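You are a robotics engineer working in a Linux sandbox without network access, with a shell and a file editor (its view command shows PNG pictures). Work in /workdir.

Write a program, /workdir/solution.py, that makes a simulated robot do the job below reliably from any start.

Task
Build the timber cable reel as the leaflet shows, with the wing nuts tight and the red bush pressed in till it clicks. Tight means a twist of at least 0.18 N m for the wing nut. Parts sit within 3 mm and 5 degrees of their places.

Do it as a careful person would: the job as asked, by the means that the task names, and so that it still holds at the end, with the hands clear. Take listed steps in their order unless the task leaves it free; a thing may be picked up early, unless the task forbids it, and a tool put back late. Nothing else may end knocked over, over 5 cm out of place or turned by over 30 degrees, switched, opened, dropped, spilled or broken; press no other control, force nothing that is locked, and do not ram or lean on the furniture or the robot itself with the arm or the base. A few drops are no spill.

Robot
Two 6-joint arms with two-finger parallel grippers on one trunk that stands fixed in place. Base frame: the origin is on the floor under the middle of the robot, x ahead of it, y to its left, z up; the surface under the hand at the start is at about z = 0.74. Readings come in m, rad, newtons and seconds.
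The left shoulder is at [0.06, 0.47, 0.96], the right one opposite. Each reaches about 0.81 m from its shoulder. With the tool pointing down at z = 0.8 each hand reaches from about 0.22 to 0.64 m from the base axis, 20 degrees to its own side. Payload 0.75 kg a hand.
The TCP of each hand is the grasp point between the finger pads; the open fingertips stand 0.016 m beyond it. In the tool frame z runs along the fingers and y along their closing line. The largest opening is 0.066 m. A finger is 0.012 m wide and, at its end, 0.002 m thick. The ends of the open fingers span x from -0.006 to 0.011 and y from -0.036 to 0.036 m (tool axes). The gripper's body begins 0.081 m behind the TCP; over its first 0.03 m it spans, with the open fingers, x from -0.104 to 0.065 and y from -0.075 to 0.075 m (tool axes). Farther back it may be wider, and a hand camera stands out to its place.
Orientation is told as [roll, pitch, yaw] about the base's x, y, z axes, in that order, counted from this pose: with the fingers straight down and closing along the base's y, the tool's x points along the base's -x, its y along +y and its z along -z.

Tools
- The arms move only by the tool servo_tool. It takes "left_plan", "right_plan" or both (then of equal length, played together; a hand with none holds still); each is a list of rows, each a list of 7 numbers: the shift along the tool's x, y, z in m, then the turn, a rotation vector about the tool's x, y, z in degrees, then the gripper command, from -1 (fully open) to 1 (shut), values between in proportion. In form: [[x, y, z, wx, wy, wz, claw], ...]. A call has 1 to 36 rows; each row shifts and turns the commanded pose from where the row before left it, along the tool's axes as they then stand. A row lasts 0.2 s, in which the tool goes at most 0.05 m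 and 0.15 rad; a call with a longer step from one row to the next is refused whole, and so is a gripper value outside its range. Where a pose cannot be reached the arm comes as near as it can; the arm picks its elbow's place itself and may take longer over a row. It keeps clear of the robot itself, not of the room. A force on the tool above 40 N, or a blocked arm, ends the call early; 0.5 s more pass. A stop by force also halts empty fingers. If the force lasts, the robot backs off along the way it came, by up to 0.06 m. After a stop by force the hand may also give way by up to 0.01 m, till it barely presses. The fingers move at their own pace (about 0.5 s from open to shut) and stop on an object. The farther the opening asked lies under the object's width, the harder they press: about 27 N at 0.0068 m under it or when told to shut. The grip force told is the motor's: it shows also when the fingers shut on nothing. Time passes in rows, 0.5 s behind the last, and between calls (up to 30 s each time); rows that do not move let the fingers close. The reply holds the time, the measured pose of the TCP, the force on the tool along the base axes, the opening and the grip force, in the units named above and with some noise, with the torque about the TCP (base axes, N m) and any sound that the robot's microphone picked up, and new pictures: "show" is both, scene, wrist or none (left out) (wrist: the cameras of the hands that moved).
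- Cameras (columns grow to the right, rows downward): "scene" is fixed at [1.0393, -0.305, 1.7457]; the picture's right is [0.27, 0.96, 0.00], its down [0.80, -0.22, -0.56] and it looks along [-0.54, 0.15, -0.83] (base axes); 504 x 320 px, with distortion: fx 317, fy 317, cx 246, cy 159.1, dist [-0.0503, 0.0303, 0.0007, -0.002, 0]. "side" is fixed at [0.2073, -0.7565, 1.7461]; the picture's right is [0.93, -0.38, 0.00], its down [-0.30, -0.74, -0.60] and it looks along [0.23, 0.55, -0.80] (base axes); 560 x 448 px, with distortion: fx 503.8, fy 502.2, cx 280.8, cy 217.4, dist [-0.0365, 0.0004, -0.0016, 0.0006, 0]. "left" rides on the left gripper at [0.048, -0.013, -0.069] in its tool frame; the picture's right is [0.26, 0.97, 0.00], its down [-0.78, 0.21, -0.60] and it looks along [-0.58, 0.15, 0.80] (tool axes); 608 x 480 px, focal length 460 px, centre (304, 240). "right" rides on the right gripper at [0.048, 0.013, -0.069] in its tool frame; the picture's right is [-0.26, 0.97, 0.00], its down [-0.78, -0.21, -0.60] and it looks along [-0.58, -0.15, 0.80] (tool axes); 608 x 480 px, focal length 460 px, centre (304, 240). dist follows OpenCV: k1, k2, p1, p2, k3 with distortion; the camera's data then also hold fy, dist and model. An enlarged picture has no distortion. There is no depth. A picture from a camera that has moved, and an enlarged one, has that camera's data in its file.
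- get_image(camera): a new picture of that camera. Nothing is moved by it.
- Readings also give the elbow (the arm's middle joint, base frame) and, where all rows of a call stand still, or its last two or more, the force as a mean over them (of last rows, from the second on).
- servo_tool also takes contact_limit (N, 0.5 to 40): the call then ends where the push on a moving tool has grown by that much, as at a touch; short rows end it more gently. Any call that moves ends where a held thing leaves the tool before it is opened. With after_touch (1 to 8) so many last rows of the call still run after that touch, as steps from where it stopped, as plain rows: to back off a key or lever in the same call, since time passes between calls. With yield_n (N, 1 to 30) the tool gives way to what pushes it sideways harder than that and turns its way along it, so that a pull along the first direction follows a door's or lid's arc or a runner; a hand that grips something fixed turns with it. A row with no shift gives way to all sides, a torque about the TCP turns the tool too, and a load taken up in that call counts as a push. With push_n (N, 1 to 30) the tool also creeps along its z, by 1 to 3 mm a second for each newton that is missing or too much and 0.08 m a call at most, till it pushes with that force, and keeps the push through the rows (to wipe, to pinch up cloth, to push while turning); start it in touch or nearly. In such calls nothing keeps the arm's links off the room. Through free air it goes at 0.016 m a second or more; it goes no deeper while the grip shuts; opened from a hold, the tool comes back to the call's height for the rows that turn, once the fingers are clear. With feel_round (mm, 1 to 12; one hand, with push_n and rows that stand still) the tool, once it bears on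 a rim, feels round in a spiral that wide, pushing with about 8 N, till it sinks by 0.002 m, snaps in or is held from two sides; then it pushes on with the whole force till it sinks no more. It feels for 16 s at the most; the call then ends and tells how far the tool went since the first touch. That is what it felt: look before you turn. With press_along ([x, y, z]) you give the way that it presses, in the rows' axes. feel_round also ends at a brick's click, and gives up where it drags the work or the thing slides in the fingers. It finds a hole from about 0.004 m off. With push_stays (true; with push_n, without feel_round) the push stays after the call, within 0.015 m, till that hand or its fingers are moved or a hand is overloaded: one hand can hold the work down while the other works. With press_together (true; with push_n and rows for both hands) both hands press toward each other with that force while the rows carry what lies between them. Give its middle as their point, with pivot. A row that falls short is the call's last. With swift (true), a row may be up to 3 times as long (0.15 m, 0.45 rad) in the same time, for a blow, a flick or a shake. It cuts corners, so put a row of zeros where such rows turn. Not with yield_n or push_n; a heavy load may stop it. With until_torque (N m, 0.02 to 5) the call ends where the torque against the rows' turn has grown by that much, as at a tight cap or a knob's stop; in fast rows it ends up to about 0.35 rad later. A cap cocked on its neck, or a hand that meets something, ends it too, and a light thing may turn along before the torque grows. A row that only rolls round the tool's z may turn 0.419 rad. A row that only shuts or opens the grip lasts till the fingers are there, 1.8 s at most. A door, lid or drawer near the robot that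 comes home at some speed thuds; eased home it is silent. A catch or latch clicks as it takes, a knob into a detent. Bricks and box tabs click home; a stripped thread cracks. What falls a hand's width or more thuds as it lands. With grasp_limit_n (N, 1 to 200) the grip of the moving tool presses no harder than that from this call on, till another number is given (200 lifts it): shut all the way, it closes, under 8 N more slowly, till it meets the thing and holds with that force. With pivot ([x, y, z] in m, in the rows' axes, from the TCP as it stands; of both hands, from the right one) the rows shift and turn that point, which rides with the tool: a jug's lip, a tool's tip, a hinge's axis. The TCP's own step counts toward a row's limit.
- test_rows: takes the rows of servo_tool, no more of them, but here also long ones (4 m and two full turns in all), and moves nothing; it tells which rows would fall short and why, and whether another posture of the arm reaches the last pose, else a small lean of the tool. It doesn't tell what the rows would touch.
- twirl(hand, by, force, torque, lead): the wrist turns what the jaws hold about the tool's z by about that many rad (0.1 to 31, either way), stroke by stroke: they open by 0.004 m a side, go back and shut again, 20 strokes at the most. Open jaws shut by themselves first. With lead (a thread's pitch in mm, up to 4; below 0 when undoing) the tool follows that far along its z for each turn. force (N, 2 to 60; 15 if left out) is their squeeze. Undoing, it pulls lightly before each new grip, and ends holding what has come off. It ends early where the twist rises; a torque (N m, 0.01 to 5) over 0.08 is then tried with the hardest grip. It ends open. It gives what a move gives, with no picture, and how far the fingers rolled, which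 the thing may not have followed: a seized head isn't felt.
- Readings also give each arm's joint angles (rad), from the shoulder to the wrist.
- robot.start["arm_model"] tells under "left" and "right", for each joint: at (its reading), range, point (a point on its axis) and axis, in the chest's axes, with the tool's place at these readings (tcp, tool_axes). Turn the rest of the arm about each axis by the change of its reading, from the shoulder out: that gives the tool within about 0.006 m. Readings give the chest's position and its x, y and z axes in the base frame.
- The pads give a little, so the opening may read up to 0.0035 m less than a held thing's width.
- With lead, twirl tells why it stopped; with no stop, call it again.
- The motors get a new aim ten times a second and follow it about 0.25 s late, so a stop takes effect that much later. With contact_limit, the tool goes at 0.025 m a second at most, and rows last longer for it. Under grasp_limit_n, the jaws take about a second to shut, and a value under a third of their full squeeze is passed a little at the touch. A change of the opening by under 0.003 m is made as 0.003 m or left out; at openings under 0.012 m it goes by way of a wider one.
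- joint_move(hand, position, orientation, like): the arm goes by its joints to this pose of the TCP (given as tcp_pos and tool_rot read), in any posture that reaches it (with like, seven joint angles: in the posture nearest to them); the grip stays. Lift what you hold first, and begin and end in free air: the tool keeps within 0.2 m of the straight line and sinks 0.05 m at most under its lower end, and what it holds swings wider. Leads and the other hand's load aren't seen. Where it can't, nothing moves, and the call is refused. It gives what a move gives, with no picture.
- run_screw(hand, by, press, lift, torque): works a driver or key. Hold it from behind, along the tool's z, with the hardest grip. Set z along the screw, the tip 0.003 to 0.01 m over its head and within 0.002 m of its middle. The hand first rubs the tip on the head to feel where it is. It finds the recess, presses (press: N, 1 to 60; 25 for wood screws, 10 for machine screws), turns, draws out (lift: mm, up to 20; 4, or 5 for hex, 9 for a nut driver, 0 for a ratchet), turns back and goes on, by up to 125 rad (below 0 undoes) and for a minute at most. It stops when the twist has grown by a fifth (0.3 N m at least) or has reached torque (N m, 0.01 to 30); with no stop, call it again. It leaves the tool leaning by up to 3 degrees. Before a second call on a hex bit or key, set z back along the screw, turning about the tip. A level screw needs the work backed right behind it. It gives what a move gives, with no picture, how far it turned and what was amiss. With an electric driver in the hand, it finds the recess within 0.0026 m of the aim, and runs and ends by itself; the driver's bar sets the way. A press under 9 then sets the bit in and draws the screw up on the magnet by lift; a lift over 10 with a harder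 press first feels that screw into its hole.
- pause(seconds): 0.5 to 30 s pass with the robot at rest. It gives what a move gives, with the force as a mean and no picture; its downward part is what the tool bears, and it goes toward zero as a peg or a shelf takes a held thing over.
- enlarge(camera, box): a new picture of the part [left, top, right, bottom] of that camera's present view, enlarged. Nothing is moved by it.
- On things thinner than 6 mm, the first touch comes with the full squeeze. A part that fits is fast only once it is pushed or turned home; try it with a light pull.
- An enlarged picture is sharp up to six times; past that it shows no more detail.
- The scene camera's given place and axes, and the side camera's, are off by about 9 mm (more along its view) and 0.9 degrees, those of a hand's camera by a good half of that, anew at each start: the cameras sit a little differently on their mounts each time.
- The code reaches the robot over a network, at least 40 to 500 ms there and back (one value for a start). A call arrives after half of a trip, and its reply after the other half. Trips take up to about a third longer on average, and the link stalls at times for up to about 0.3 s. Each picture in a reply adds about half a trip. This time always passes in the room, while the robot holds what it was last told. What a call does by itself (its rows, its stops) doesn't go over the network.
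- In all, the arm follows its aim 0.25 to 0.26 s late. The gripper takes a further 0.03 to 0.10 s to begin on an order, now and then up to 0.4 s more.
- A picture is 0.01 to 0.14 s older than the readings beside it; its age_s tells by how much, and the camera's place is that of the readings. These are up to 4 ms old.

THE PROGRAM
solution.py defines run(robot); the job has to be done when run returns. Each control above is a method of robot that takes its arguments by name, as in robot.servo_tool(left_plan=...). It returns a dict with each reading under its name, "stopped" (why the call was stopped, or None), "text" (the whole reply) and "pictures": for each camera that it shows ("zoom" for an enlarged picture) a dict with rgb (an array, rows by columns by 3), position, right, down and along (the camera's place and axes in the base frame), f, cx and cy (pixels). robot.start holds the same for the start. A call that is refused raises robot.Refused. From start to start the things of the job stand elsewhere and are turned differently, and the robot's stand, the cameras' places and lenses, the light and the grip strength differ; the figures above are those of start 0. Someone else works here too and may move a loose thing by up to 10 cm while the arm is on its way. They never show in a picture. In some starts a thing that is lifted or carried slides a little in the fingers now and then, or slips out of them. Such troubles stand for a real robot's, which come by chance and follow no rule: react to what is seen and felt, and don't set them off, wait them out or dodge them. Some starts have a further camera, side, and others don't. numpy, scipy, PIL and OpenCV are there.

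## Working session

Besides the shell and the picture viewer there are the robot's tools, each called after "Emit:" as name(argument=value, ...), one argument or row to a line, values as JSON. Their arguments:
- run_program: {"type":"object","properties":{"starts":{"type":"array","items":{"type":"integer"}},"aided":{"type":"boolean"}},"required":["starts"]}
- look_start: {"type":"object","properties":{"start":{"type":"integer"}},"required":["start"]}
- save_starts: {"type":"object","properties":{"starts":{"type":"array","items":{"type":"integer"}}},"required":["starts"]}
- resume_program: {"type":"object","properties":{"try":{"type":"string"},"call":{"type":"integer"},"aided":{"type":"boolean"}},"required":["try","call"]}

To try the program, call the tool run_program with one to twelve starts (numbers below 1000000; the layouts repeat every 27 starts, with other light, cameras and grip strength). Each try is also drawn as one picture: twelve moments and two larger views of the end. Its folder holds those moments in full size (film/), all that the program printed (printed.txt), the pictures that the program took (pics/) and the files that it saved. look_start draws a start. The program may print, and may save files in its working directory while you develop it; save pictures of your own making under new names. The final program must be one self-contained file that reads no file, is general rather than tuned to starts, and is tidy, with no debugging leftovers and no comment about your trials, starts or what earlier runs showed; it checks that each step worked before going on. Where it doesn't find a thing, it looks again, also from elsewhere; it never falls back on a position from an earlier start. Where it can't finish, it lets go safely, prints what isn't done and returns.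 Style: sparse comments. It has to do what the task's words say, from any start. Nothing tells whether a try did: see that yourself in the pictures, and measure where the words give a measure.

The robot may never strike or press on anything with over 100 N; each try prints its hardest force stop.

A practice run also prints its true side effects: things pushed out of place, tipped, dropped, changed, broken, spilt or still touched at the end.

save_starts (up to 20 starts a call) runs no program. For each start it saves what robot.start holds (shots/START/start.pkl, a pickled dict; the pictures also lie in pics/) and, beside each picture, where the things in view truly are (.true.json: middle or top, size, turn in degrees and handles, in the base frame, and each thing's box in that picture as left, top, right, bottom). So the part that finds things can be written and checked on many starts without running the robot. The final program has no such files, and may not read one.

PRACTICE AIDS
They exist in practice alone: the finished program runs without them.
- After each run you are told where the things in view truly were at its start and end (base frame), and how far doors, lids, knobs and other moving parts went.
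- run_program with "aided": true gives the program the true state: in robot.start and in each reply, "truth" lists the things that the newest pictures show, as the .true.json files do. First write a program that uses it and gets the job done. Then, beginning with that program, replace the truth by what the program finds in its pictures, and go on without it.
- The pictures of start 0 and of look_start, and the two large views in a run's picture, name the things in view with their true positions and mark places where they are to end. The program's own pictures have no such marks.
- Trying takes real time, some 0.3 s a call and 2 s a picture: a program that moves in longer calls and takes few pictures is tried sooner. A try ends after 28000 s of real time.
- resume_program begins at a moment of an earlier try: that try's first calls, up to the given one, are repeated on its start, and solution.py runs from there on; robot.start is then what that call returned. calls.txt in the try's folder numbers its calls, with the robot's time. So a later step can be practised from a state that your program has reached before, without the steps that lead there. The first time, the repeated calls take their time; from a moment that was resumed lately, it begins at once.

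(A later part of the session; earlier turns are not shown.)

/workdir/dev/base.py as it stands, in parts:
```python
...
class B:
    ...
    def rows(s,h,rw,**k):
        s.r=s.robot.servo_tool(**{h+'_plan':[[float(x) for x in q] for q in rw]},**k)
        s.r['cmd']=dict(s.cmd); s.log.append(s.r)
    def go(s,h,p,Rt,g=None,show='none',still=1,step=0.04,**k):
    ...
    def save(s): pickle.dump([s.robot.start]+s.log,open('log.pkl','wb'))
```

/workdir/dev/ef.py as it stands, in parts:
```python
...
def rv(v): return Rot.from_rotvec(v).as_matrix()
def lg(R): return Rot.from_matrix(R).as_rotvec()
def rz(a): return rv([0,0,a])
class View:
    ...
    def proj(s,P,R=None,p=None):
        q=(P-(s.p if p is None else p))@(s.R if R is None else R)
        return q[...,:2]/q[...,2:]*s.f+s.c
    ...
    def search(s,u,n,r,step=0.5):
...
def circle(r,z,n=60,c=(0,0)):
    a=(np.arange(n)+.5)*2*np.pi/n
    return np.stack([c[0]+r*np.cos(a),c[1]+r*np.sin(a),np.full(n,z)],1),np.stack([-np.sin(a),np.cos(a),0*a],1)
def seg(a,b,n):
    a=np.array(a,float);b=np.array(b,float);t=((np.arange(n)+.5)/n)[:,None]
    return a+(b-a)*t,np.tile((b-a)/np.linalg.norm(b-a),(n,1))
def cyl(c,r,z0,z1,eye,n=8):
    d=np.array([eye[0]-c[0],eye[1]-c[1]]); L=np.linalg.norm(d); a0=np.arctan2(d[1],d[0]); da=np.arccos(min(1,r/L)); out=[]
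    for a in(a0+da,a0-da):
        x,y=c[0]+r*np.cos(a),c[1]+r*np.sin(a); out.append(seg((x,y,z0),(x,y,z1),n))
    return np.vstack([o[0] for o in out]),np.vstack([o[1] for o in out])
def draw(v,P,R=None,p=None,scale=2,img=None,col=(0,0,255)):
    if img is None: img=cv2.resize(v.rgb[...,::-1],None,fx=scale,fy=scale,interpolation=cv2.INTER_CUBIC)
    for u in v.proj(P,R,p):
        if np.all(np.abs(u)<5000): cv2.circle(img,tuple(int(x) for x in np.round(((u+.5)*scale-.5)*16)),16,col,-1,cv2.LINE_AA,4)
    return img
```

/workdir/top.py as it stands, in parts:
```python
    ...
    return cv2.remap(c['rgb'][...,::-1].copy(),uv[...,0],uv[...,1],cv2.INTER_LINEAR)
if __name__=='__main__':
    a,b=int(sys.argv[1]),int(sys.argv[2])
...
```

View /workdir/v/a.png

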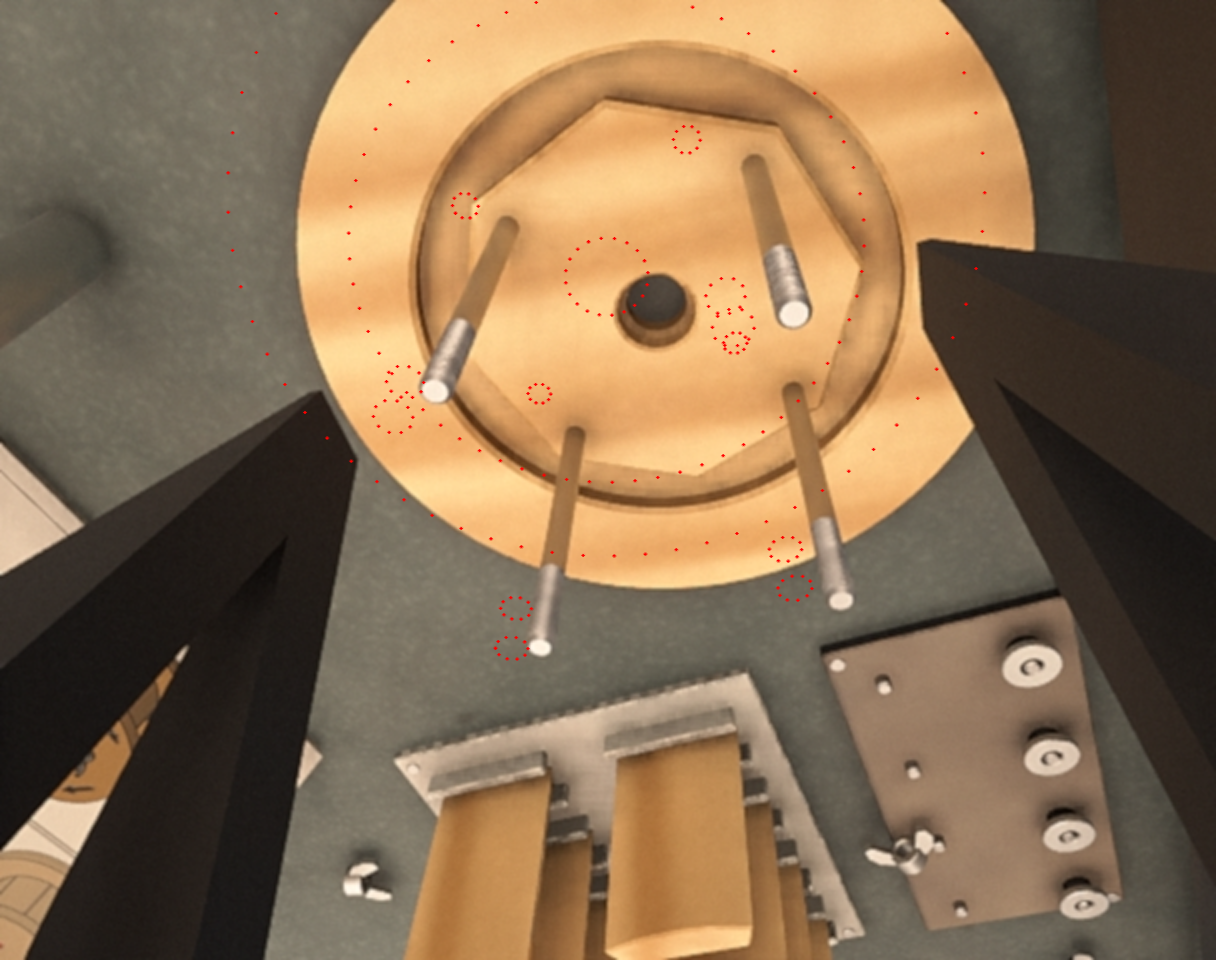

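```bash
cd /workdir/dev; cat > geo2.py <<'EOF'
from ef import *
L=pickle.load(open('/workdir/runs/005_start20/log.pkl','rb'))
v=View(L[8]['pictures']['right'])
F=np.array([0.316,-0.107,0.74]); RF=rz(np.radians(-8))
base=np.array([(508,226),(754,163),(794,390),(575,434)])/2-.25
top=np.array([(435,391),(793,313),(841,600),(540,647)])/2-.25
octo=np.array([(604,101),(778,126),(862,262),(822,406),(697,475),(472,203)])/2-.25
rim=np.array([(297,240),(1034,225),(660,589),(392,0),(943,0),(975,425),(330,390)])/2-.25
gr=np.array([(409,270),(907,255),(660,41),(660,512)])/2-.25
h=.018
def cam(x): return rv(x[:3])@RF.T@v.R, RF.T@(v.p-F)+x[3:6]
def onz(R,p,uv,z):
    d=np.c_[(uv-v.c)/v.f,np.ones(len(uv))]@R.T; return p+d*((z-p[2])/d[:,2])[:,None]
def res(x):
    R,p=cam(x); rr,zt,ro,rg=x[6:]
    def snap(uv,z,r,n,off):
        q=onz(R,p,uv,z); a=np.arctan2(q[:,1],q[:,0]); a=np.round((a-off)/(2*np.pi/n))*2*np.pi/n+off
        return (q[:,:2]-r*np.c_[np.cos(a),np.sin(a)]).ravel()
    return 1e3*np.r_[snap(base,h,rr,4,np.pi/4),snap(top,zt,rr,4,np.pi/4),snap(octo,h,ro,8,0),np.hypot(*onz(R,p,rim,h)[:,:2].T)-.12,np.hypot(*onz(R,p,gr,h)[:,:2].T)-rg]
s=least_squares(res,[0,0,0,0,0,0,.05,.14,.065,.083],x_scale=.01,loss='soft_l1')
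print(np.degrees(s.x[:3]),s.x[3:]*1e3,np.round(s.fun,1))
R,p=cam(s.x)
print(onz(R,p,base,h)*1e3,onz(R,p,octo,h)*1e3)
# rectified top view
res_=0.00022; g=np.arange(-.125,.125,res_); X,Y=np.meshgrid(g,g)
uv=v.proj(np.stack([X,Y,X*0+h],-1),R,p).astype(np.float32)
cv2.imwrite('/workdir/v/b.png',cv2.remap(v.rgb[...,::-1].copy(),uv[...,0],uv[...,1],cv2.INTER_CUBIC))
EOF
python3 geo2.py
```

```text
[-3.56246318 -2.50660564  1.48480222] [  3.45784248   1.15340207   5.79150653  55.61147292 128.75013921
  68.02263144  82.08310149] [-0.2  0.1 -0.4 -0.4 -0.6  0.5  0.2  0.4 -0.1  0.4  0.4  0.4  0.3 -0.
 -0.2 -0.2 -0.3  0.1 -0.3 -0.4  0.4 -0.9 -0.3  0.2  0.1 -1.1 -0.2 -0.8
 -0.6 -0.2  0.5 -0.2 -0.2  0.2  0.4  0.5 -0.6 -0.1  0.1]
[[ 39.14526918 -39.19860401  18.        ]
 [-39.7436304  -39.69171412  18.        ]
 [-39.89718119  39.81063619  18.        ]
 [ 39.47906654  39.72926491  18.        ]] [[-2.67077746e-01 -6.79473376e+01  1.80000000e+01]
 [-4.84154619e+01 -4.85419162e+01  1.80000000e+01]
 [-6.76178684e+01 -9.29966359e-01  1.80000000e+01]
 [-4.84154881e+01  4.83001436e+01  1.80000000e+01]
 [ 5.63839238e-02  6.69545456e+01  1.80000000e+01]
 [ 4.79233393e+01 -4.89271465e+01  1.80000000e+01]]
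```

```bash
cd /workdir/dev; cat > geo3.py <<'EOF'
from ef import *
from scipy.sparse import lil_matrix
names=['h','rg','ro','rr','zt','rod','rh','gd']
def model(g,eye):
    h,rg,ro,rr,zt,rod,rh,gd=g
    parts=[circle(.12,h,90),circle(rg,h,60),circle(rh,h,24)]
    for k in range(8):
        a,b=k*np.pi/4,(k+1)*np.pi/4
        parts.append(seg((ro*np.cos(a),ro*np.sin(a),h),(ro*np.cos(b),ro*np.sin(b),h),6))
    for k in range(4):
        a=np.pi/4+k*np.pi/2;c=(rr*np.cos(a),rr*np.sin(a))
        parts+= [circle(rod,zt,12,c),cyl(c,rod,h+.01,zt-.004,eye,12)]
    return np.vstack([p[0] for p in parts]),np.vstack([p[1] for p in parts])
def corr(v,P,T,R,p,r):
    u=v.proj(P,R,p); t=v.proj(P+T*1e-3,R,p)-u; t/=np.linalg.norm(t,axis=1)[:,None]; n=np.c_[t[:,1],-t[:,0]]
    ok=(u[:,0]>3)&(u[:,0]<604)&(u[:,1]>3)&(u[:,1]<476)
    ui=np.clip(u,0,[607,479]).astype(int); ok&=v.dark[ui[:,1],ui[:,0]]==0
    d,s=v.search(u,n,r); ok&=s>0.15
    return u+n*d[:,None],n,ok
def fitpose(v,R,p,g,radii,sel=None):
    for r in radii:
        P,T=model(g,p)
        if sel is not None: P,T=P[sel],T[sel]
        q,n,ok=corr(v,P,T,R,p,r)
        f=lambda x: np.r_[((v.proj(P[ok],rv(x[:3])@R,p+x[3:])-q[ok])*n[ok]).sum(1),x[:3]*10,x[3:]*(300 if sel is not None else 30)]
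        s=least_squares(f,np.zeros(6),x_scale=[1,1,1,.3,.3,.3],loss='cauchy',f_scale=max(.5,r/5))
        R=rv(s.x[:3])@R;p=p+s.x[3:]
    return R,p,np.median(abs(s.fun[:-6])),ok.sum()
if __name__=='__main__':
    g=np.array([.016,.082,.068,.0556,.126,.003,.0135,.008])
    out=[]
    for run,F,yaw in(('005_start20',[0.316,-0.107,0.74],-8),('005_start0',[.445,-.088,.74],-9)):
        L=pickle.load(open(f'/workdir/runs/{run}/log.pkl','rb'));F=np.array(F);RF=rz(np.radians(yaw))
        for i in range(0,19):
            v=View(L[i]['pictures']['right']); R=RF.T@v.R;p=RF.T@(v.p-F)
            img=v.img; rgb=cv2.GaussianBlur(v.rgb.astype(np.float32),(0,0),2)
            w=((rgb[...,0]-rgb[...,2])/(rgb.sum(2)+30)>.15).astype(np.float32)
            v.img=np.repeat(cv2.GaussianBlur(w,(0,0),1.5)[...,None],3,2)*3
            R,p,e,n=fitpose(v,R,p,g,[50,30,15],slice(0,90)); v.img=img
            R,p,e,n=fitpose(v,R,p,g,[6,3],slice(0,150))
            best=None
            for dy in(-.05,0,.05):
                c=fitpose(v,rz(dy)@R,rz(dy)@p,g,[10,6,4,2.5,2])
                if best is None or c[2]<best[2]: best=c
            R,p,e,n=best
            out.append([run,i,v,R,p,e,F,RF,L[i]])
    good=[o for o in out if o[5]<.45]
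    for it in range(4):
        C=[corr(o[2],*model(g,o[4]),o[3],o[4],2) for o in good]
        def f(x):
            return np.concatenate([((o[2].proj(model(g+x[:8],o[4])[0][c[2]],rv(x[8+6*k:11+6*k])@o[3],o[4]+x[11+6*k:14+6*k])-c[0][c[2]])*c[1][c[2]]).sum(1) for k,(o,c) in enumerate(zip(good,C))]+[x[[0,7]]*1e6])
        S=lil_matrix((sum(c[2].sum() for c in C)+2,8+6*len(good)));S[:,:8]=1;a=0
        for k,c in enumerate(C): S[a:a+c[2].sum(),8+6*k:14+6*k]=1;a+=c[2].sum()
        s=least_squares(f,np.zeros(8+6*len(good)),jac_sparsity=S,x_scale='jac',loss='soft_l1',f_scale=.3,max_nfev=15)
        g=g+s.x[:8]
        for k,o in enumerate(good): o[3]=rv(s.x[8+6*k:11+6*k])@o[3];o[4]=o[4]+s.x[11+6*k:14+6*k]
        print(dict(zip(names,np.round(g*1e3,2).tolist())),np.median(abs(s.fun)))
    for run,i,v,R,p,e,F,RF,l in out:
        Rt=RF@R;pt=RF@p+F
        tcp=pt+Rt@v.R.T@(np.array(l['right_tcp_pos'])-v.p)
        print(run[-2:],i,round(e,2),'rot',np.round(np.degrees(lg(Rt@v.R.T)),1),'in cam',np.round(np.degrees(lg(v.R.T@Rt)),1),'cam',np.round((pt-v.p)*1e3,1),'tcp',np.round((tcp-l['right_tcp_pos'])*1e3,1))
    pickle.dump([(o[0],o[1],o[5],o[7]@o[3],o[7]@o[4]+o[6],o[2].R,o[2].p,{k:x for k,x in o[8].items() if k!='pictures'}) for o in out],open('poses.pkl','wb'))
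EOF
time python3 geo3.py
```

```text
{'h': 16.0, 'rg': 82.0, 'ro': 68.0, 'rr': 55.6, 'zt': 126.0, 'rod': 3.0, 'rh': 13.5, 'gd': 8.0} 0.0
{'h': 16.0, 'rg': 82.0, 'ro': 68.0, 'rr': 55.6, 'zt': 126.0, 'rod': 3.0, 'rh': 13.5, 'gd': 8.0} 0.0
{'h': 16.0, 'rg': 82.0, 'ro': 68.0, 'rr': 55.6, 'zt': 126.0, 'rod': 3.0, 'rh': 13.5, 'gd': 8.0} 0.0
{'h': 16.0, 'rg': 82.0, 'ro': 68.0, 'rr': 55.6, 'zt': 126.0, 'rod': 3.0, 'rh': 13.5, 'gd': 8.0} 0.0
20 0 0.46 rot [-3.9  1.5 -5.5] in cam [ 0.6 -6.6  1.9] cam [32.9 12.5 -2. ] tcp [29.4  3.4 -2.1]
20 1 0.56 rot [-3.5 -2.1  1. ] in cam [-0.4 -2.8 -3.2] cam [ 2.2  1.5 -0.4] tcp [ 4.4 -2.   0. ]
20 2 0.78 rot [-3.5 -1.7  6.8] in cam [-2.5  1.7 -7.2] cam [ 0.1 -7.1 -0.3] tcp [ 3.4 -5.4  1.9]
20 3 0.68 rot [-3.1 -2.2  1. ] in cam [-3.8  0.6 -0.8] cam [-1.3  3.8 -5.1] tcp [ 2.1  0.7 -1.8]
20 4 0.67 rot [-3.  -2.   0.8] in cam [-2.8  2.3  0.6] cam [ 0.2  5.4 -4.7] tcp [ 3.3  1.7 -2.1]
20 5 0.69 rot [-3.  -2.2  0.7] in cam [-0.6  3.4  1.7] cam [ 0.1  6.5 -1.1] tcp [ 3.2  2.4 -0.5]
20 6 0.47 rot [-1.9 -2.1  1.8] in cam [-2.5  2.2 -0.6] cam [-2.5 -0.8 -0.6] tcp [ 1.4 -2.6  1.6]
20 7 0.65 rot [-3.2 -2.4  1.5] in cam [-2.3 -1.8 -3.2] cam [ 0.4 -0.2 -3.2] tcp [ 3.3 -2.7 -1.2]
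20 8 0.81 rot [-3.5 -2.1  1.7] in cam [ 2.3 -1.7 -3.3] cam [ 3.5 -1.   2.2] tcp [ 4.9 -4.7  0.3]
20 9 0.73 rot [-3.7 -2.1  1.3] in cam [ 4.1 -0.1 -1.6] cam [2.7 1.4 3.9] tcp [ 4.3 -3.5  0.5]
20 10 0.66 rot [-3.4 -2.   1.3] in cam [ 3.6  2.1 -0. ] cam [3.4 3.7 3. ] tcp [ 5.3 -1.4  0. ]
20 11 0.81 rot [-3.8 -2.   1.6] in cam [ 2.9 -1.6 -3.2] cam [ 3.3 -1.1  4.8] tcp [ 4.6 -5.4  2.4]
20 12 0.58 rot [-3.4 -3.2  7.5] in cam [-1.9 -1.6 -8.5] cam [-6.2 -5.4  0.3] tcp [-2.7 -6.4  1.5]
20 13 0.63 rot [-3.  -2.3  2.1] in cam [-0.7 -0.5 -4.2] cam [ 4.3 -1.8 -1.3] tcp [ 5.2 -2.3 -0.6]
20 14 0.76 rot [-3.7 -1.1  2.1] in cam [ 1.1 -2.2 -3.6] cam [-0.8 -3.4  0.9] tcp [-0.8 -6.8 -0.8]
20 15 0.69 rot [-2.7 -1.5  1.1] in cam [-0.5 -1.6 -2.7] cam [8.4 1.2 6.8] tcp [ 9.8 -0.6  8. ]
20 16 0.63 rot [-2.3 -2.5  2.3] in cam [-0.8  1.2 -3.9] cam [5.7 1.8 1.8] tcp [5.3 3.3 3.1]
20 17 0.96 rot [-3.5 -2.1  1.3] in cam [-0.5 -2.8 -3.2] cam [ 0.9 -0.3  1. ] tcp [ 3.2 -3.8  1.5]
20 18 0.62 rot [-3.3 -2.4  0.8] in cam [-0.8 -2.7 -3. ] cam [ 1.9 -0.2 -0.1] tcp [ 4.6 -3.5  0.7]
t0 0 0.51 rot [-1.  -0.5 -1.7] in cam [-0.7 -1.7  0.9] cam [ 5.3  3.6 -4.5] tcp [ 5.5  1.  -3.8]
t0 1 0.68 rot [-0.8 -0.3 -1.6] in cam [ 0.1 -1.6  0.8] cam [ 2.   4.8 -5.2] tcp [ 2.9  2.6 -5.3]
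t0 2 0.9 rot [-1.  -0.4 -1.4] in cam [-0.6 -1.5  0.7] cam [ 3.8  2.7 -4.2] tcp [ 3.9  0.3 -3.7]
t0 3 0.7 rot [-1.3 -0.4 -1.5] in cam [-1.3 -1.2  1. ] cam [ 5.8 -0.3 -6.5] tcp [ 5.1 -2.6 -5.4]
t0 4 0.63 rot [-1.3 -0.2 -1.9] in cam [-1.3 -1.5  1.3] cam [ 6.  -1.8 -7. ] tcp [ 4.7 -4.2 -5.9]
t0 5 0.64 rot [-1.3 -0.3 -1.6] in cam [-1.3 -1.2  1.1] cam [ 4.5 -2.5 -6.8] tcp [ 3.6 -4.7 -5.7]
t0 6 0.92 rot [-0.9 -0.3 -1.4] in cam [-0.3 -1.5  0.6] cam [ 3.3  2.9 -3.7] tcp [ 3.5  0.7 -3.4]
t0 7 0.63 rot [-0.5  0.2 -1.3] in cam [ 0.6 -0.7  1.1] cam [-1.3  2.9 -4.6] tcp [-0.5  1.9 -5.1]
t0 8 0.59 rot [-0.9  0.7 -1.1] in cam [0.1 0.3 1.5] cam [-2.   0.4 -5. ] tcp [-2.2 -0.  -5.1]
t0 9 0.49 rot [-1.2  0.5 -1.1] in cam [0.1 0.4 1.6] cam [-5.  -1.7 -5.9] tcp [-5.2 -2.2 -6. ]
t0 10 0.47 rot [-1.   0.5 -1.2] in cam [-0.1  0.2  1.6] cam [-4.5 -2.4 -6.1] tcp [-4.7 -2.6 -6. ]
t0 11 0.63 rot [-0.5  0.3 -1.3] in cam [ 0.5 -0.6  1.2] cam [-2.   2.3 -4.9] tcp [-1.3  1.6 -5.3]
t0 12 0.71 rot [-0.5  0.   0.1] in cam [ 0.3 -0.3 -0.2] cam [ 0.2 -4.  -5.3] tcp [ 0.1 -4.6 -5.5]
t0 13 0.73 rot [-0.5  0.5 -1. ] in cam [ 0.6 -0.9  0.6] cam [-0.   4.3 -2.6] tcp [ 0.4  3.  -3.4]
t0 14 0.67 rot [-0.8  0.4 -1.2] in cam [ 0.4 -1.   1. ] cam [-1.   4.8 -4.1] tcp [-0.5  3.4 -4.9]
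t0 15 0.6 rot [-0.4 -0.6 -1.3] in cam [ 0.2 -1.4  0.5] cam [ 3.7  4.  -5.3] tcp [ 4.8  2.2 -4.9]
t0 16 0.54 rot [ 0.3  1.  -1.1] in cam [ 0.3 -0.8  1.2] cam [-2.7  7.6 -1.7] tcp [-2.1  6.7 -2.3]
t0 17 0.84 rot [-0.6  0.  -0.9] in cam [ 0.4 -0.9  0.5] cam [ 1.1  1.4 -3. ] tcp [ 1.5  0.  -3.3]
t0 18 0.62 rot [-0.7 -0.  -1.6] in cam [ 0.4 -1.4  0.9] cam [ 0.3  4.1 -3.3] tcp [ 1.2  2.2 -3.7]
real	0m11.115s
user	0m10.899s
sys	0m0.305s
```

```bash
cd /workdir/dev; sed -i 's/o\[5\]<.45/o[5]<.95 and (o[0],o[1]) not in (("005_start20",0),("005_start20",2),("005_start20",12),("005_start0",12))/' geo3.py; sed -i 's/for it in range(4)/for it in range(8)/' geo3.py; cat >> geo3.py <<'EOF'
    o=out[15]; a=draw(o[2],model(g,o[4])[0],o[3],o[4],3)
    cv2.imwrite('/workdir/v/a.png',a[0:1100,400:1700])
EOF
time python3 geo3.py | cut -c1-150 | awk '{ if (NR<=8) print; else print $1,$2,$3, $0 ~ /rot/ ? substr($0,index($0,"rot"),22) : "", substr($0,index($0,"tcp")) }'
```

```text
{'h': 16.0, 'rg': 82.49, 'ro': 68.1, 'rr': 55.63, 'zt': 126.3, 'rod': 3.31, 'rh': 13.08, 'gd': 8.0} 0.5635115771956809
{'h': 16.0, 'rg': 83.0, 'ro': 68.31, 'rr': 55.67, 'zt': 126.23, 'rod': 3.52, 'rh': 13.02, 'gd': 8.0} 0.390540829327664
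{'h': 16.0, 'rg': 83.08, 'ro': 68.47, 'rr': 55.64, 'zt': 126.15, 'rod': 3.63, 'rh': 13.02, 'gd': 8.0} 0.2913052793697605
{'h': 16.0, 'rg': 83.09, 'ro': 68.53, 'rr': 55.61, 'zt': 126.05, 'rod': 3.68, 'rh': 13.02, 'gd': 8.0} 0.26001637962694657
{'h': 16.0, 'rg': 83.09, 'ro': 68.54, 'rr': 55.59, 'zt': 125.93, 'rod': 3.7, 'rh': 13.02, 'gd': 8.0} 0.2516441499875658
{'h': 16.0, 'rg': 83.09, 'ro': 68.54, 'rr': 55.59, 'zt': 125.82, 'rod': 3.72, 'rh': 13.02, 'gd': 8.0} 0.24898818782480037
{'h': 16.0, 'rg': 83.09, 'ro': 68.54, 'rr': 55.59, 'zt': 125.78, 'rod': 3.73, 'rh': 13.01, 'gd': 8.0} 0.24369948252480925
{'h': 16.0, 'rg': 83.09, 'ro': 68.54, 'rr': 55.59, 'zt': 125.76, 'rod': 3.73, 'rh': 13.01, 'gd': 8.0} 0.24765345294701047
20 0 0.46 rot [-3.9  1.5 -5.5] i tcp [29.4  3.4 -2.1]
20 1 0.56 rot [-3.6 -2.   1.5] i tcp [ 4.2 -3.   1.8]
20 2 0.78 rot [-3.5 -1.7  6.8] i tcp [ 3.4 -5.4  1.9]
20 3 0.68 rot [-2.7 -2.1  1. ] i tcp [2.2 0.2 0.3]
20 4 0.67 rot [-2.5 -2.2  0.7] i tcp [2.6 1.  0.2]
20 5 0.69 rot [-2.7 -2.4  0.6] i tcp [3.5 1.1 0.8]
20 6 0.47 rot [-2.6 -2.1  1. ] i tcp [2.3 0.5 0.5]
20 7 0.65 rot [-3.2 -2.   1.4] i tcp [ 3.6 -2.5  1.2]
20 8 0.81 rot [-4.  -2.   1.6] i tcp [ 4.8 -3.6  2.6]
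20 9 0.73 rot [-4.  -2.2  1.5] i tcp [ 5.  -3.1  2.4]
20 10 0.66 rot [-3.6 -2.3  1.1] i tcp [ 4.9 -1.6  2.1]
20 11 0.81 rot [-4.  -2.   1.6] i tcp [ 5.  -3.6  2.4]
20 12 0.58 rot [-3.4 -3.2  7.5] i tcp [-2.7 -6.4  1.5]
20 13 0.63 rot [-3.2 -2.2  1.8] i tcp [ 3.9 -1.7  1.2]
20 14 0.76 rot [-4.1 -1.1  2.2] i tcp [ 0.3 -4.7 -0.9]
20 15 0.69 rot [-2.7 -2.4  1.2] i tcp [ 5.9 -1.   5.1]
20 16 0.63 rot [-2.4 -2.7  2.1] i tcp [3.7 3.3 3. ]
20 17 0.96 rot [-3.5 -2.1  1.3] i tcp [ 3.2 -3.8  1.5]
20 18 0.62 rot [-3.5 -2.3  0.7] i tcp [ 5.3 -2.1  1.8]
t0 0 0.51 rot [-0.8 -0.5 -1.5] i tcp [ 5.5 -0.4 -3.1]
t0 1 0.68 rot [-0.9  0.1 -1.4] i tcp [ 3.7  1.9 -3.2]
t0 2 0.9 rot [-0.9 -0.1 -1.5] i tcp [ 5.4 -0.1 -3.2]
t0 3 0.7 rot [-1.  -0.2 -1.6] i tcp [ 5.4 -2.8 -3.4]
t0 4 0.63 rot [-0.9 -0.2 -1.6] i tcp [ 4.1 -4.9 -3.8]
t0 5 0.64 rot [-0.9 -0.2 -1.6] i tcp [ 3.8 -5.1 -3.7]
t0 6 0.92 rot [-0.8 -0.1 -1.4] i tcp [ 4.7  0.4 -3.2]
t0 7 0.63 rot [-1.   0.3 -1.4] i tcp [-0.5  2.2 -2.7]
t0 8 0.59 rot [-1.1  0.4 -1.6] i tcp [-3.2 -0.6 -2.8]
t0 9 0.49 rot [-1.3  0.5 -1.7] i tcp [-4.6 -3.  -4.6]
t0 10 0.47 rot [-1.1  0.4 -1.7] i tcp [-4.6 -3.2 -4. ]
t0 11 0.63 rot [-1.   0.3 -1.4] i tcp [-1.3  1.8 -3. ]
t0 12 0.71 rot [-0.5  0.   0.1] i tcp [ 0.1 -4.6 -5.5]
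t0 13 0.73 rot [-0.6  0.6 -1. ] i tcp [ 1.6  3.8 -3. ]
t0 14 0.67 rot [-1.3  0.5 -1.2] i tcp [-0.4  3.9 -2.5]
t0 15 0.6 rot [-0.4 -0.2 -1.3] i tcp [ 4.4  1.4 -2.7]
t0 16 0.54 rot [ 0.4  0.8 -0.3] i tcp [-0.6  5.1 -3.2]
t0 17 0.84 rot [-0.9  0.1 -1.4] i tcp [ 1.8  2.1 -2.9]
t0 18 0.62 rot [-0.9  0.2 -1.4] i tcp [ 2.8  2.6 -2.7]
real	0m41.511s
user	0m49.092s
sys	0m0.298s
```

View /workdir/v/a.png

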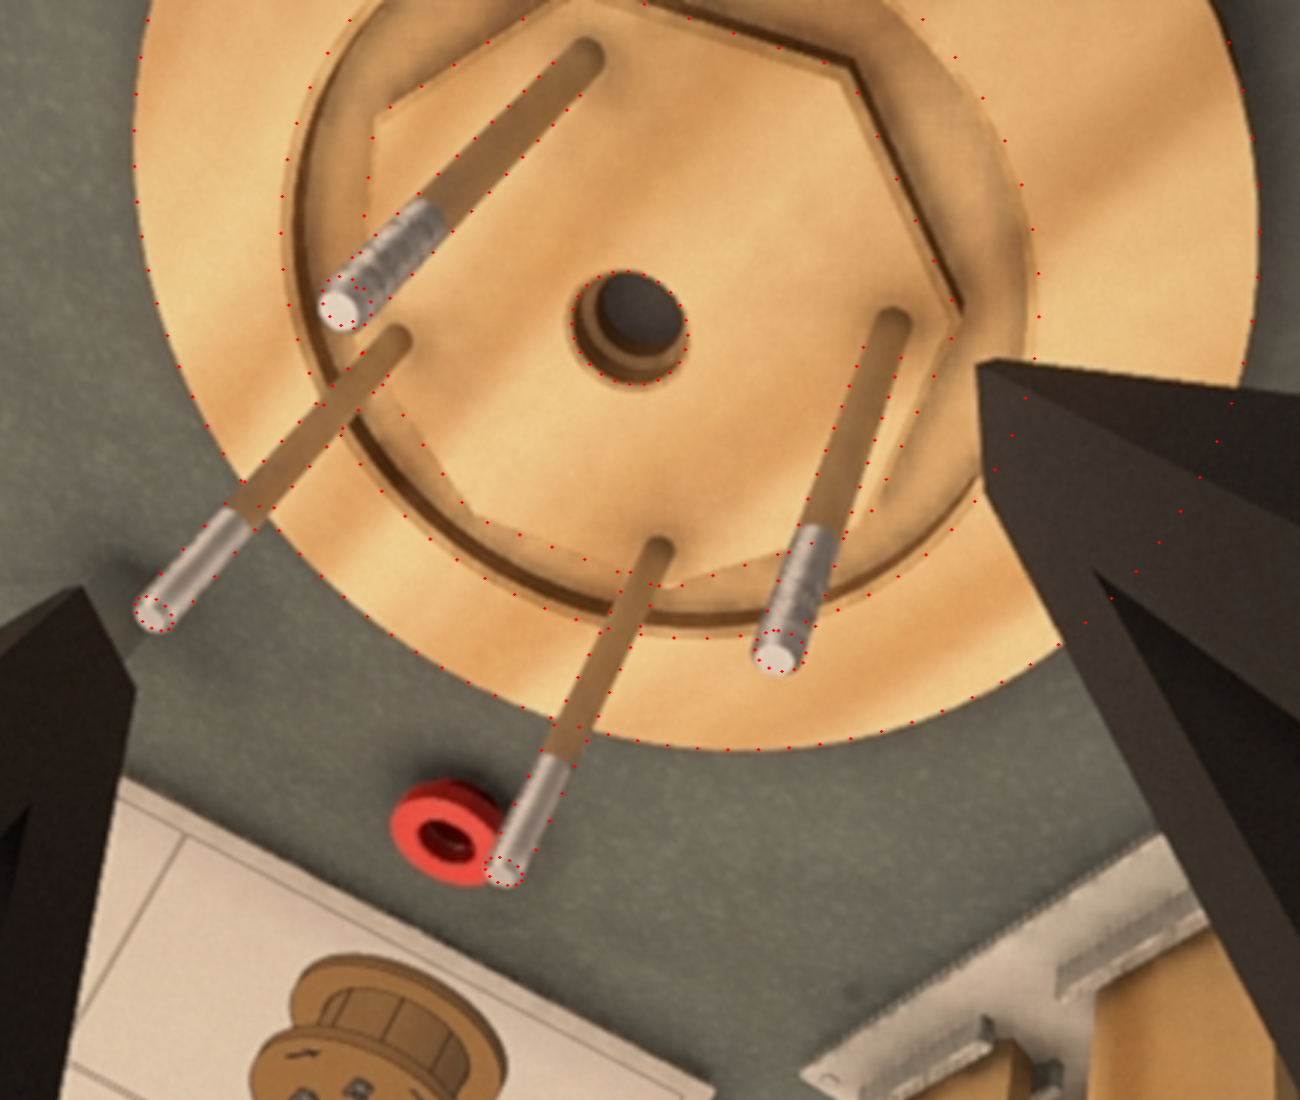

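```bash
cd /workdir/dev; cat > kin1.py <<'EOF'
from ef import *
R0=np.diag([-1.,1,-1])
def Rof(rpy): return Rot.from_euler('xyz',rpy).as_matrix()@R0
D=pickle.load(open('poses.pkl','rb'))
def fk(m,q):
    R=np.eye(3);t=np.zeros(3);ax=[];pt=[]
    for i in(0,1,3,4,5,6):
        a=R@np.array(m['axis'][i]);a/=np.linalg.norm(a);p=R@np.array(m['point'][i])+t
        ax.append(a);pt.append(p+[0,0,.96]);Q=rv(a*(q[i]-m['at'][i]));R=Q@R;t=Q@(t-p)+p
    return R@np.array(m['tcp'])+t+[0,0,.96],R@np.array(m['tool_axes']).T,np.array(ax),np.array(pt)
for run in('005_start20','005_start0'):
    st=pickle.load(open(f'/workdir/runs/{run}/log.pkl','rb'))[0]; m=st['arm_model']['right']
    d=[x for x in D if x[0]==run and (x[0],x[1]) not in (("005_start20",0),("005_start20",2),("005_start20",12),("005_start0",12),("005_start20",17))]
    pre=[]
    for _,i,e,Rt,pt,Rr,pr,l in d:
        p,R,ax,P=fk(m,l['right_joint angles'])
        cms=[(P[1]+P[2])/2,(P[2]+P[4])/2,P[4]+.45*(p-P[4])];ms=[.8,.7,.9]
        tau=np.array([sum(np.cross(c-P[j],[0,0,-9.8*mm])@ax[j] for k,(c,mm) in enumerate(zip(cms,ms)) if j<=(1,3,5)[k]) for j in range(6)])
        pre.append((ax,P,tau))
        if i<3: print('fk',np.round((p-l['right_tcp_pos'])*1e3,1),np.round(np.degrees(lg(R@Rof(l['right_tool_rot']).T)),2),np.round(tau,2), Rof(l['right_tool_rot']).T@(pr-l['right_tcp_pos']),np.round(lg(Rof(l['right_tool_rot']).T@Rr),4))
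    for mode in(0,1,2):
        def f(x):
            o=[]
            for (_,i,e,Rt,pt,Rr,pr,l),(ax,P,tau) in zip(d,pre):
                dq=x[:6]+(x[16:22]*tau if mode else 0)+(x[22:28]*np.sign(tau) if mode>1 else 0)
                R=Rr@rv(x[6:9]);p=pr+Rr@x[9:12]
                for j in range(5,-1,-1): Q=rv(ax[j]*dq[j]);R=Q@R;p=Q@(p-P[j])+P[j]
                c=np.array([.4,-.1,0]);Q=rz(x[15]);R=Q@R;p=Q@(p-c)+c+x[12:15]
                w=lg(R@Rt.T)
                tcp=np.array(l['right_tcp_pos'])
                o+=[np.degrees(w)*3,(p-pt+np.cross(w,tcp-pt))*1e3]
            return np.concatenate(o+[x[:6]*10,x[6:9]*50,x[9:12]*100,x[12:15]*1000,x[15:16]*100,x[16:]*30])
        s=least_squares(f,np.zeros(28),x_scale=.01)
        r=s.fun[:6*len(d)].reshape(-1,6)
        print(mode,'dq',np.round(np.degrees(s.x[:6]),2),'mount',np.round(np.degrees(s.x[6:9]),2),np.round(s.x[9:12]*1e3,1),'obj',np.round(s.x[12:15]*1e3,1),'k',np.round(np.degrees(s.x[16:22]),2),np.round(np.degrees(s.x[22:28]),2))
        print('   rms deg',np.round(r[:,:3].std(0)/3,2),'mm',np.round(r[:,3:].std(0),2))
EOF
python3 kin1.py; python3 -c "
import pickle,numpy as np
for s in range(0,4):
  m=pickle.load(open(f'../shots/{s}/start.pkl','rb'))['arm_model']['right'];P=np.array(m['point']);print(np.linalg.norm(np.diff(np.vstack([P,m['tcp']]),axis=0),axis=1))"
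```

```text
fk [-0.1 -0.1  0. ] [0.09 0.03 0.04] [ 0.    5.42  3.53 -0.   -0.01  0.  ] [ 0.0480934   0.0116946  -0.06937522] [-0.4478 -0.5814  1.759 ]
0 dq [ 1.03  0.53 -0.45 -3.6   1.35 -0.05] mount [ 0.62 -0.33 -0.19] [-1.1  0.8 -2.7] obj [1.9 2.3 0.5] k [0. 0. 0. 0. 0. 0.] [0. 0. 0. 0. 0. 0.]
   rms deg [0.11 0.13 0.08] mm [0.46 0.68 0.67]
1 dq [ 1.06  0.75  1.82 -3.63  1.63  0.07] mount [ 0.6  -0.3  -0.17] [-0.9  0.1 -1.7] obj [1.3 1.5 0.7] k [-0.   -0.   -0.77 -0.27  0.86 -0.  ] [0. 0. 0. 0. 0. 0.]
   rms deg [0.08 0.16 0.09] mm [0.38 0.5  0.67]
2 dq [ 1.06  0.66  1.63 -3.63  1.64  0.07] mount [ 0.61 -0.3  -0.17] [-0.9  0.1 -1.7] obj [1.3 1.5 0.7] k [-0.   -0.   -0.77 -0.18  0.82 -0.  ] [-0.    0.07  0.18 -0.01  0.01 -0.04]
   rms deg [0.08 0.16 0.08] mm [0.38 0.5  0.67]
fk [-0.6  0.4  0.2] [ 0.08 -0.03 -0.03] [ 0.    6.87  3.57 -0.   -0.01 -0.  ] [ 0.04833339  0.01246184 -0.06954909] [-0.4504 -0.5825  1.7606]
fk [ 0.1 -0.1 -0.5] [-0.06 -0.02  0.03] [ 0.    7.02  3.66 -0.    0.01  0.  ] [ 0.0485669   0.01264404 -0.06945311] [-0.4492 -0.5837  1.7586]
fk [ 0.2 -0.2 -0.6] [-0.1   0.04 -0.05] [ 0.    7.69  3.68 -0.    0.    0.  ] [ 0.04771372  0.01237838 -0.06951062] [-0.4485 -0.5825  1.7601]
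0 dq [ 0.05  0.21 -0.15 -0.68  0.71  1.44] mount [-0.05  0.14  0.13] [2.2 1.4 3.9] obj [ 0.7  0.7 -0.1] k [0. 0. 0. 0. 0. 0.] [0. 0. 0. 0. 0. 0.]
   rms deg [0.08 0.11 0.06] mm [0.53 0.57 0.68]
1 dq [ 0.04  0.27  1.76 -0.68  0.81  1.46] mount [-0.04  0.14  0.11] [2.2 1.  4.4] obj [0.6 0.7 0.1] k [ 0.   -0.   -0.57 -0.49 -0.57  0.  ] [0. 0. 0. 0. 0. 0.]
   rms deg [0.12 0.16 0.06] mm [0.35 0.4  0.36]
2 dq [ 0.04  0.25  1.58 -0.68  0.82  1.45] mount [-0.04  0.14  0.12] [2.2 1.  4.4] obj [0.6 0.6 0.1] k [-0.   -0.   -0.58 -0.49 -0.52  0.  ] [-0.    0.03  0.18 -0.   -0.01  0.01]
   rms deg [0.12 0.17 0.06] mm [0.34 0.4  0.36]
[0.0481     0.         0.30579186 0.20002412 0.10005483 0.10481321
 0.09491149]
[0.048      0.         0.3058131  0.20000385 0.0999914  0.10481612
 0.09491285]
[0.0481     0.         0.30587548 0.19997855 0.10008102 0.10481612
 0.09501395]
[0.0481     0.         0.30583559 0.20008731 0.09993398 0.10471514
 0.09501458]
```

```bash
cd /workdir/dev; cat > kin2.py <<'EOF'
from ef import *
np.set_printoptions(linewidth=200,suppress=True)
R0=np.diag([-1.,1,-1])
def Rof(rpy): return Rot.from_euler('xyz',rpy).as_matrix()@R0
J6=[0,1,3,4,5,6]
def fk(m,q):
    R=np.eye(3);t=np.zeros(3);ax=[];pt=[]
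    for k,i in enumerate(J6):
        a=R@np.array(m['axis'][i]);a/=np.linalg.norm(a);p=R@np.array(m['point'][i])+t
        ax.append(a);pt.append(p+[0,0,.96]);Q=rv(a*(q[k]-m['at'][i]));R=Q@R;t=Q@(t-p)+p
    U,_,V=np.linalg.svd(R@np.array(m['tool_axes']).T)
    return R@np.array(m['tcp'])+t+[0,0,.96],U@V,np.array(ax),np.array(pt)
def ik(m,p,R,q):
    q=np.array(q,float)
    for _ in range(6):
        a,b,ax,P=fk(m,q);J=np.vstack([np.cross(ax,a-P).T,ax.T])
        q+=np.linalg.solve(J,np.r_[p-a,lg(R@b.T)])
    return q
if __name__=='__main__':
    L=pickle.load(open('/workdir/runs/005_start20/log.pkl','rb'));m=L[0]['arm_model']['right']
    qp=np.array(L[0]['right_joint angles'])[J6]
    for l in L[1:]:
        q0=np.array(l['right_joint angles'])[J6]
        q=ik(m,np.array(l['right_tcp_pos']),Rof(l['right_tool_rot']),q0); qc=ik(m,*l['cmd']['right'],q0)
        print('dq',np.round(q-qp,2),'cmd-meas',np.round((qc-q)*1e3,1),'q',np.round(q[1:3],2),'ik-read',np.round((q-q0)*1e3,1));qp=q
    L=pickle.load(open('/workdir/runs/004_start0/log.pkl','rb'));m=pickle.load(open('/workdir/shots/0/start.pkl','rb'))['arm_model']['right']
    for l in L[:34]:
        q0=np.array(l['right_joint angles'])[J6]
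        print(q0,np.round(ik(m,np.array(l['right_tcp_pos']),Rof(l['right_tool_rot']),q0),4))
EOF
python3 kin2.py
```

```text
dq [-0.01 -0.3   0.76 -0.   -0.46 -0.71] cmd-meas [ -9.4 -21.   20.4  -0.6 -12.1 -11.2] q [0.13 1.72] ik-read [ 0.5  1.2 -1.4 -1.2  1.4  1.6]
dq [ 0.06  0.11 -0.16 -0.    0.04  0.76] cmd-meas [ -0.9  11.4 -11.6   1.    2.9  -0.1] q [0.23 1.56] ik-read [-0.7  0.6 -0.2  1.7  1.   0.7]
dq [-0.02  0.18 -0.27 -0.    0.09  0.68] cmd-meas [ -2.2   9.6 -10.    4.1   8.6  -1.7] q [0.41 1.28] ik-read [ 0.6 -0.   1.9 -1.4 -1.6  3.3]
dq [-0.08  0.14 -0.24  0.    0.1   0.62] cmd-meas [-2.7 12.1 -9.9  1.2  4.1 -0.7] q [0.55 1.05] ik-read [ 0.1 -0.5  1.6  1.3 -1.2 -0.6]
dq [-0.1   0.04 -0.07  0.    0.03  0.6 ] cmd-meas [-2.9  7.1 -6.9 -2.2  1.6  1.1] q [0.6  0.98] ik-read [ 0.3 -2.3  2.6 -0.8 -2.1  0.6]
dq [ 0.14 -0.09  0.18 -0.   -0.08 -0.95] cmd-meas [  5.7 -19.7   4.2  -0.7  -0.1   0.7] q [0.51 1.16] ik-read [ 0.2  0.7  1.6 -0.6 -0.3  0.4]
dq [ 0.03 -0.32  0.48  0.   -0.16 -1.27] cmd-meas [  2.4 -15.7  10.7  -1.8  -6.3  -4.1] q [0.19 1.63] ik-read [ 0.9  0.7 -0.1  0.3  1.   1.6]
dq [-0.19 -0.11  0.14 -0.   -0.04 -1.3 ] cmd-meas [-1.3 -8.4  2.1 -2.7  0.4  2.4] q [0.08 1.78] ik-read [ 0.5  0.1 -1.5 -0.7  0.8  1.2]
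dq [-0.11  0.08 -0.12  0.    0.03 -0.81] cmd-meas [  0.2  11.1 -10.5  -3.5   5.5   1.1] q [0.16 1.66] ik-read [ 0.  -0.2  1.3  0.7 -0.3 -1.3]
dq [-0.02  0.17 -0.24 -0.    0.08 -0.72] cmd-meas [ -1.6  14.  -14.5  -2.2   5.1  -3.3] q [0.33 1.41] ik-read [ 0.3 -0.4  0.4 -0.6 -0.2 -0.7]
dq [ 0.1  -0.23  0.34  0.   -0.1   1.4 ] cmd-meas [  4.  -18.4  10.7  -2.4  -1.2   8.6] q [0.1  1.76] ik-read [-0.4 -0.   0.  -0.1  1.3  1.3]
dq [ 0.07  0.38 -0.6   0.08  0.49  0.88] cmd-meas [ 3.8  8.1 -5.   2.2  2.4  8.7] q [0.48 1.16] ik-read [ 1.4 -0.6  0.4  0.   0.1  0.1]
dq [ 0.23 -0.65  1.04 -0.27 -0.93  0.33] cmd-meas [ 3.9  3.   1.3  4.1 -6.7 -0.3] q [-0.17  2.2 ] ik-read [-0.3 -0.1 -1.   0.8  1.   1. ]
dq [-0.45  0.2  -0.32  0.52  0.38 -0.67] cmd-meas [  3.6  17.5 -18.4  -8.    7.3  10.9] q [0.03 1.88] ik-read [ 0.4  1.7 -1.7  0.   1.  -0.7]
dq [ 0.57  0.26 -0.32 -0.58  0.23  0.72] cmd-meas [ 0.9  4.6 -1.6  4.7  5.  -0.6] q [0.29 1.55] ik-read [-1.1  0.1 -0.6  0.2  0.2  0.4]
dq [ 0.12 -0.55  1.03 -0.63 -0.95  0.78] cmd-meas [  4.9  -7.3   4.8  18.8  -2.3 -10. ] q [-0.26  2.58] ik-read [-0.9  0.1  0.7  0.5 -0.3 -2.4]
dq [-0.4   0.47 -1.01  0.91  0.94 -1.12] cmd-meas [-0.  13.9 -6.5  2.9  1.1  0.4] q [0.21 1.57] ik-read [ 0.3  1.3 -0.2 -0.9  0.9  1. ]
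dq [ 0.1  -0.26  0.1  -0.03  0.07  0.11] cmd-meas [10.7 -4.8  0.8  1.8  3.2  8.6] q [-0.05  1.67] ik-read [-0.3 -0.5  0.1 -1.5  0.7  1.1]
dq [-1.14 -0.17  0.52  0.02 -0.35 -1.14] cmd-meas [  9.3  10.2 -16.6 -18.3   7.6  14.5] q [-0.22  2.19] ik-read [-1.1 -0.8  0.9  0.8 -1.   0.3]
dq [ 0.19  0.   -0.   -0.    0.    0.89] cmd-meas [  6.5   6.5 -11.5 -17.4   5.9  11.2] q [-0.22  2.19] ik-read [-0.3 -0.3 -1.   0.6  0.9  1.2]
dq [ 0.12  0.12 -0.14 -0.    0.01  0.81] cmd-meas [  7.3   8.3  -8.6 -14.9   3.2  14.8] q [-0.1   2.05] ik-read [ 1.3 -2.  -0.2 -1.4  1.4 -0.3]
dq [-0.01  0.16 -0.19  0.    0.03  0.69] cmd-meas [  7.    7.9  -9.9 -18.    3.9  20.3] q [0.07 1.86] ik-read [-0.8  0.3 -0.  -0.2  0.4  1. ]
dq [ 0.01 -0.61  0.73 -0.12 -0.4  -1.31] cmd-meas [  9.8  -1.7   0.6 -23.8   5.9  22.6] q [-0.55  2.58] ik-read [ 0.8  0.8 -0.  -1.1 -0.8  1.8]
dq [-0.18  0.69 -0.84  0.15  0.73 -0.25] cmd-meas [  2.4   8.5 -13.  -12.4   8.1   4.6] q [0.14 1.74] ik-read [-0.4 -0.5  1.1 -0.9 -1.   0.4]
dq [ 0.93 -0.31  0.82 -0.84 -0.65  2.  ] cmd-meas [ 5.8 11.5 11.4 -8.   5.2  6. ] q [-0.17  2.56] ik-read [ 0.1  0.6  1.  -1.8  0.3  0.9]
[0.684 0.529 1.105 0.003 1.513 0.094] [0.6843 0.5286 1.1049 0.0046 1.5134 0.0932]
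[0.684 0.529 1.105 0.003 1.513 0.094] [0.6845 0.5286 1.1046 0.0045 1.5128 0.0935]
[0.684 0.529 1.103 0.003 1.513 0.094] [0.6845 0.5291 1.1033 0.0045 1.5135 0.0935]
[0.684 0.529 1.103 0.003 1.513 0.094] [0.6847 0.53   1.1019 0.0045 1.514  0.0937]
[0.684 0.529 1.103 0.003 1.513 0.094] [0.6852 0.5301 1.1012 0.0045 1.5145 0.0941]
[0.686 0.529 1.103 0.003 1.513 0.094] [0.6853 0.5291 1.103  0.0043 1.5118 0.0942]
[0.686 0.531 1.101 0.005 1.51  0.089] [0.6859 0.5299 1.1017 0.0031 1.5104 0.0899]
[0.686 0.531 1.112 0.005 1.506 0.087] [0.6852 0.5292 1.1129 0.0046 1.5048 0.087 ]
[0.686 0.531 1.115 0.005 1.506 0.087] [0.6849 0.5304 1.1142 0.0049 1.5063 0.0868]
[0.686 0.529 1.119 0.005 1.504 0.087] [0.6852 0.5289 1.1201 0.005  1.5029 0.087 ]
[0.686 0.529 1.121 0.005 1.504 0.087] [0.6851 0.5283 1.1211 0.005  1.5025 0.087 ]
[0.686 0.529 1.121 0.005 1.504 0.087] [0.6853 0.528  1.1216 0.005  1.5023 0.0871]
[0.686 0.529 1.119 0.005 1.504 0.087] [0.6853 0.5285 1.1201 0.005  1.5033 0.0871]
[0.686 0.529 1.11  0.005 1.508 0.087] [0.6854 0.5279 1.1125 0.0056 1.5065 0.0873]
[0.686 0.529 1.11  0.005 1.508 0.087] [0.6854 0.5284 1.1112 0.0056 1.5072 0.0873]
[0.686 0.531 1.098 0.005 1.513 0.087] [0.6851 0.5313 1.0976 0.0051 1.5129 0.087 ]
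[0.686 0.538 1.086 0.005 1.518 0.087] [0.685  0.5361 1.0875 0.005  1.5162 0.0869]
[0.686 0.541 1.082 0.005 1.518 0.087] [0.6854 0.5398 1.0834 0.005  1.5167 0.0873]
[0.686 0.541 1.08  0.005 1.52  0.087] [0.6854 0.5419 1.0784 0.0051 1.5215 0.0873]
[0.686 0.543 1.079 0.005 1.52  0.087] [0.6857 0.5426 1.0796 0.0051 1.5196 0.0876]
[0.688 0.543 1.079 0.005 1.52  0.087] [0.6881 0.5424 1.0793 0.0051 1.5201 0.088 ]
[0.688 0.543 1.079 0.005 1.52  0.087] [0.6882 0.5427 1.0791 0.0051 1.52   0.0871]
[0.691 0.543 1.079 0.005 1.52  0.089] [0.6907 0.5428 1.0793 0.0051 1.5197 0.0897]
[0.693 0.543 1.077 0.005 1.52  0.093] [0.6937 0.5431 1.0782 0.0051 1.5206 0.0926]
[0.693 0.545 1.077 0.005 1.52  0.093] [0.6939 0.5433 1.0777 0.0051 1.5208 0.0928]
[0.693 0.545 1.077 0.005 1.52  0.093] [0.6939 0.5433 1.078  0.0051 1.5204 0.0928]
[0.693 0.545 1.077 0.005 1.52  0.093] [0.6939 0.5439 1.077  0.0051 1.5209 0.0928]
[0.691 0.545 1.077 0.005 1.52  0.091] [0.6917 0.5444 1.0763 0.0051 1.5212 0.0906]
[0.691 0.545 1.077 0.005 1.52  0.091] [0.6915 0.5441 1.077  0.0051 1.5207 0.0904]
[0.689 0.545 1.077 0.005 1.52  0.089] [0.6894 0.5449 1.0761 0.0051 1.5209 0.0884]
[0.688 0.545 1.077 0.005 1.52  0.087] [0.6873 0.5444 1.0772 0.0051 1.5202 0.0872]
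[0.684 0.545 1.077 0.005 1.52  0.084] [0.6847 0.5432 1.0799 0.0051 1.5187 0.0846]
[0.684 0.545 1.077 0.005 1.52  0.084] [0.6843 0.5436 1.0792 0.0051 1.519  0.0842]
[0.684 0.545 1.077 0.005 1.517 0.084] [0.6846 0.5447 1.0775 0.0049 1.5167 0.0845]
```

```bash
cd /workdir; cat > solution.py <<'EOF'
import sys; sys.path.insert(0,'/workdir/dev')
from base import *
from kin2 import fk,ik,J6
def run(robot):
    b=B(robot); m=robot.start['arm_model']['right']; h='right'
    b.go(h,[.42,-.2,.97],[0,0,.6],still=2)
    for i in range(6): b.rows(h,[[0]*6+[-1]]*2); b.log[-1]['tag']=('still',0)
    q=ik(m,*b.cmd[h],np.array(b.r['right_joint angles'])[J6])
    for j in range(6):
        st=.004 if j<3 else .006
        for s in [1]*8+[-1]*14+[1]*10:
            q[j]+=s*st
            p,R,_,_=fk(m,q); P,Q=b.cmd[h]; b.cmd[h]=(p,R)
            b.rows(h,[[*(Q.T@(p-P)),*np.degrees(lg(Q.T@R)),-1]]); b.log[-1]['tag']=(j,s)
    b.save()
EOF
```

```text
(no output)
```

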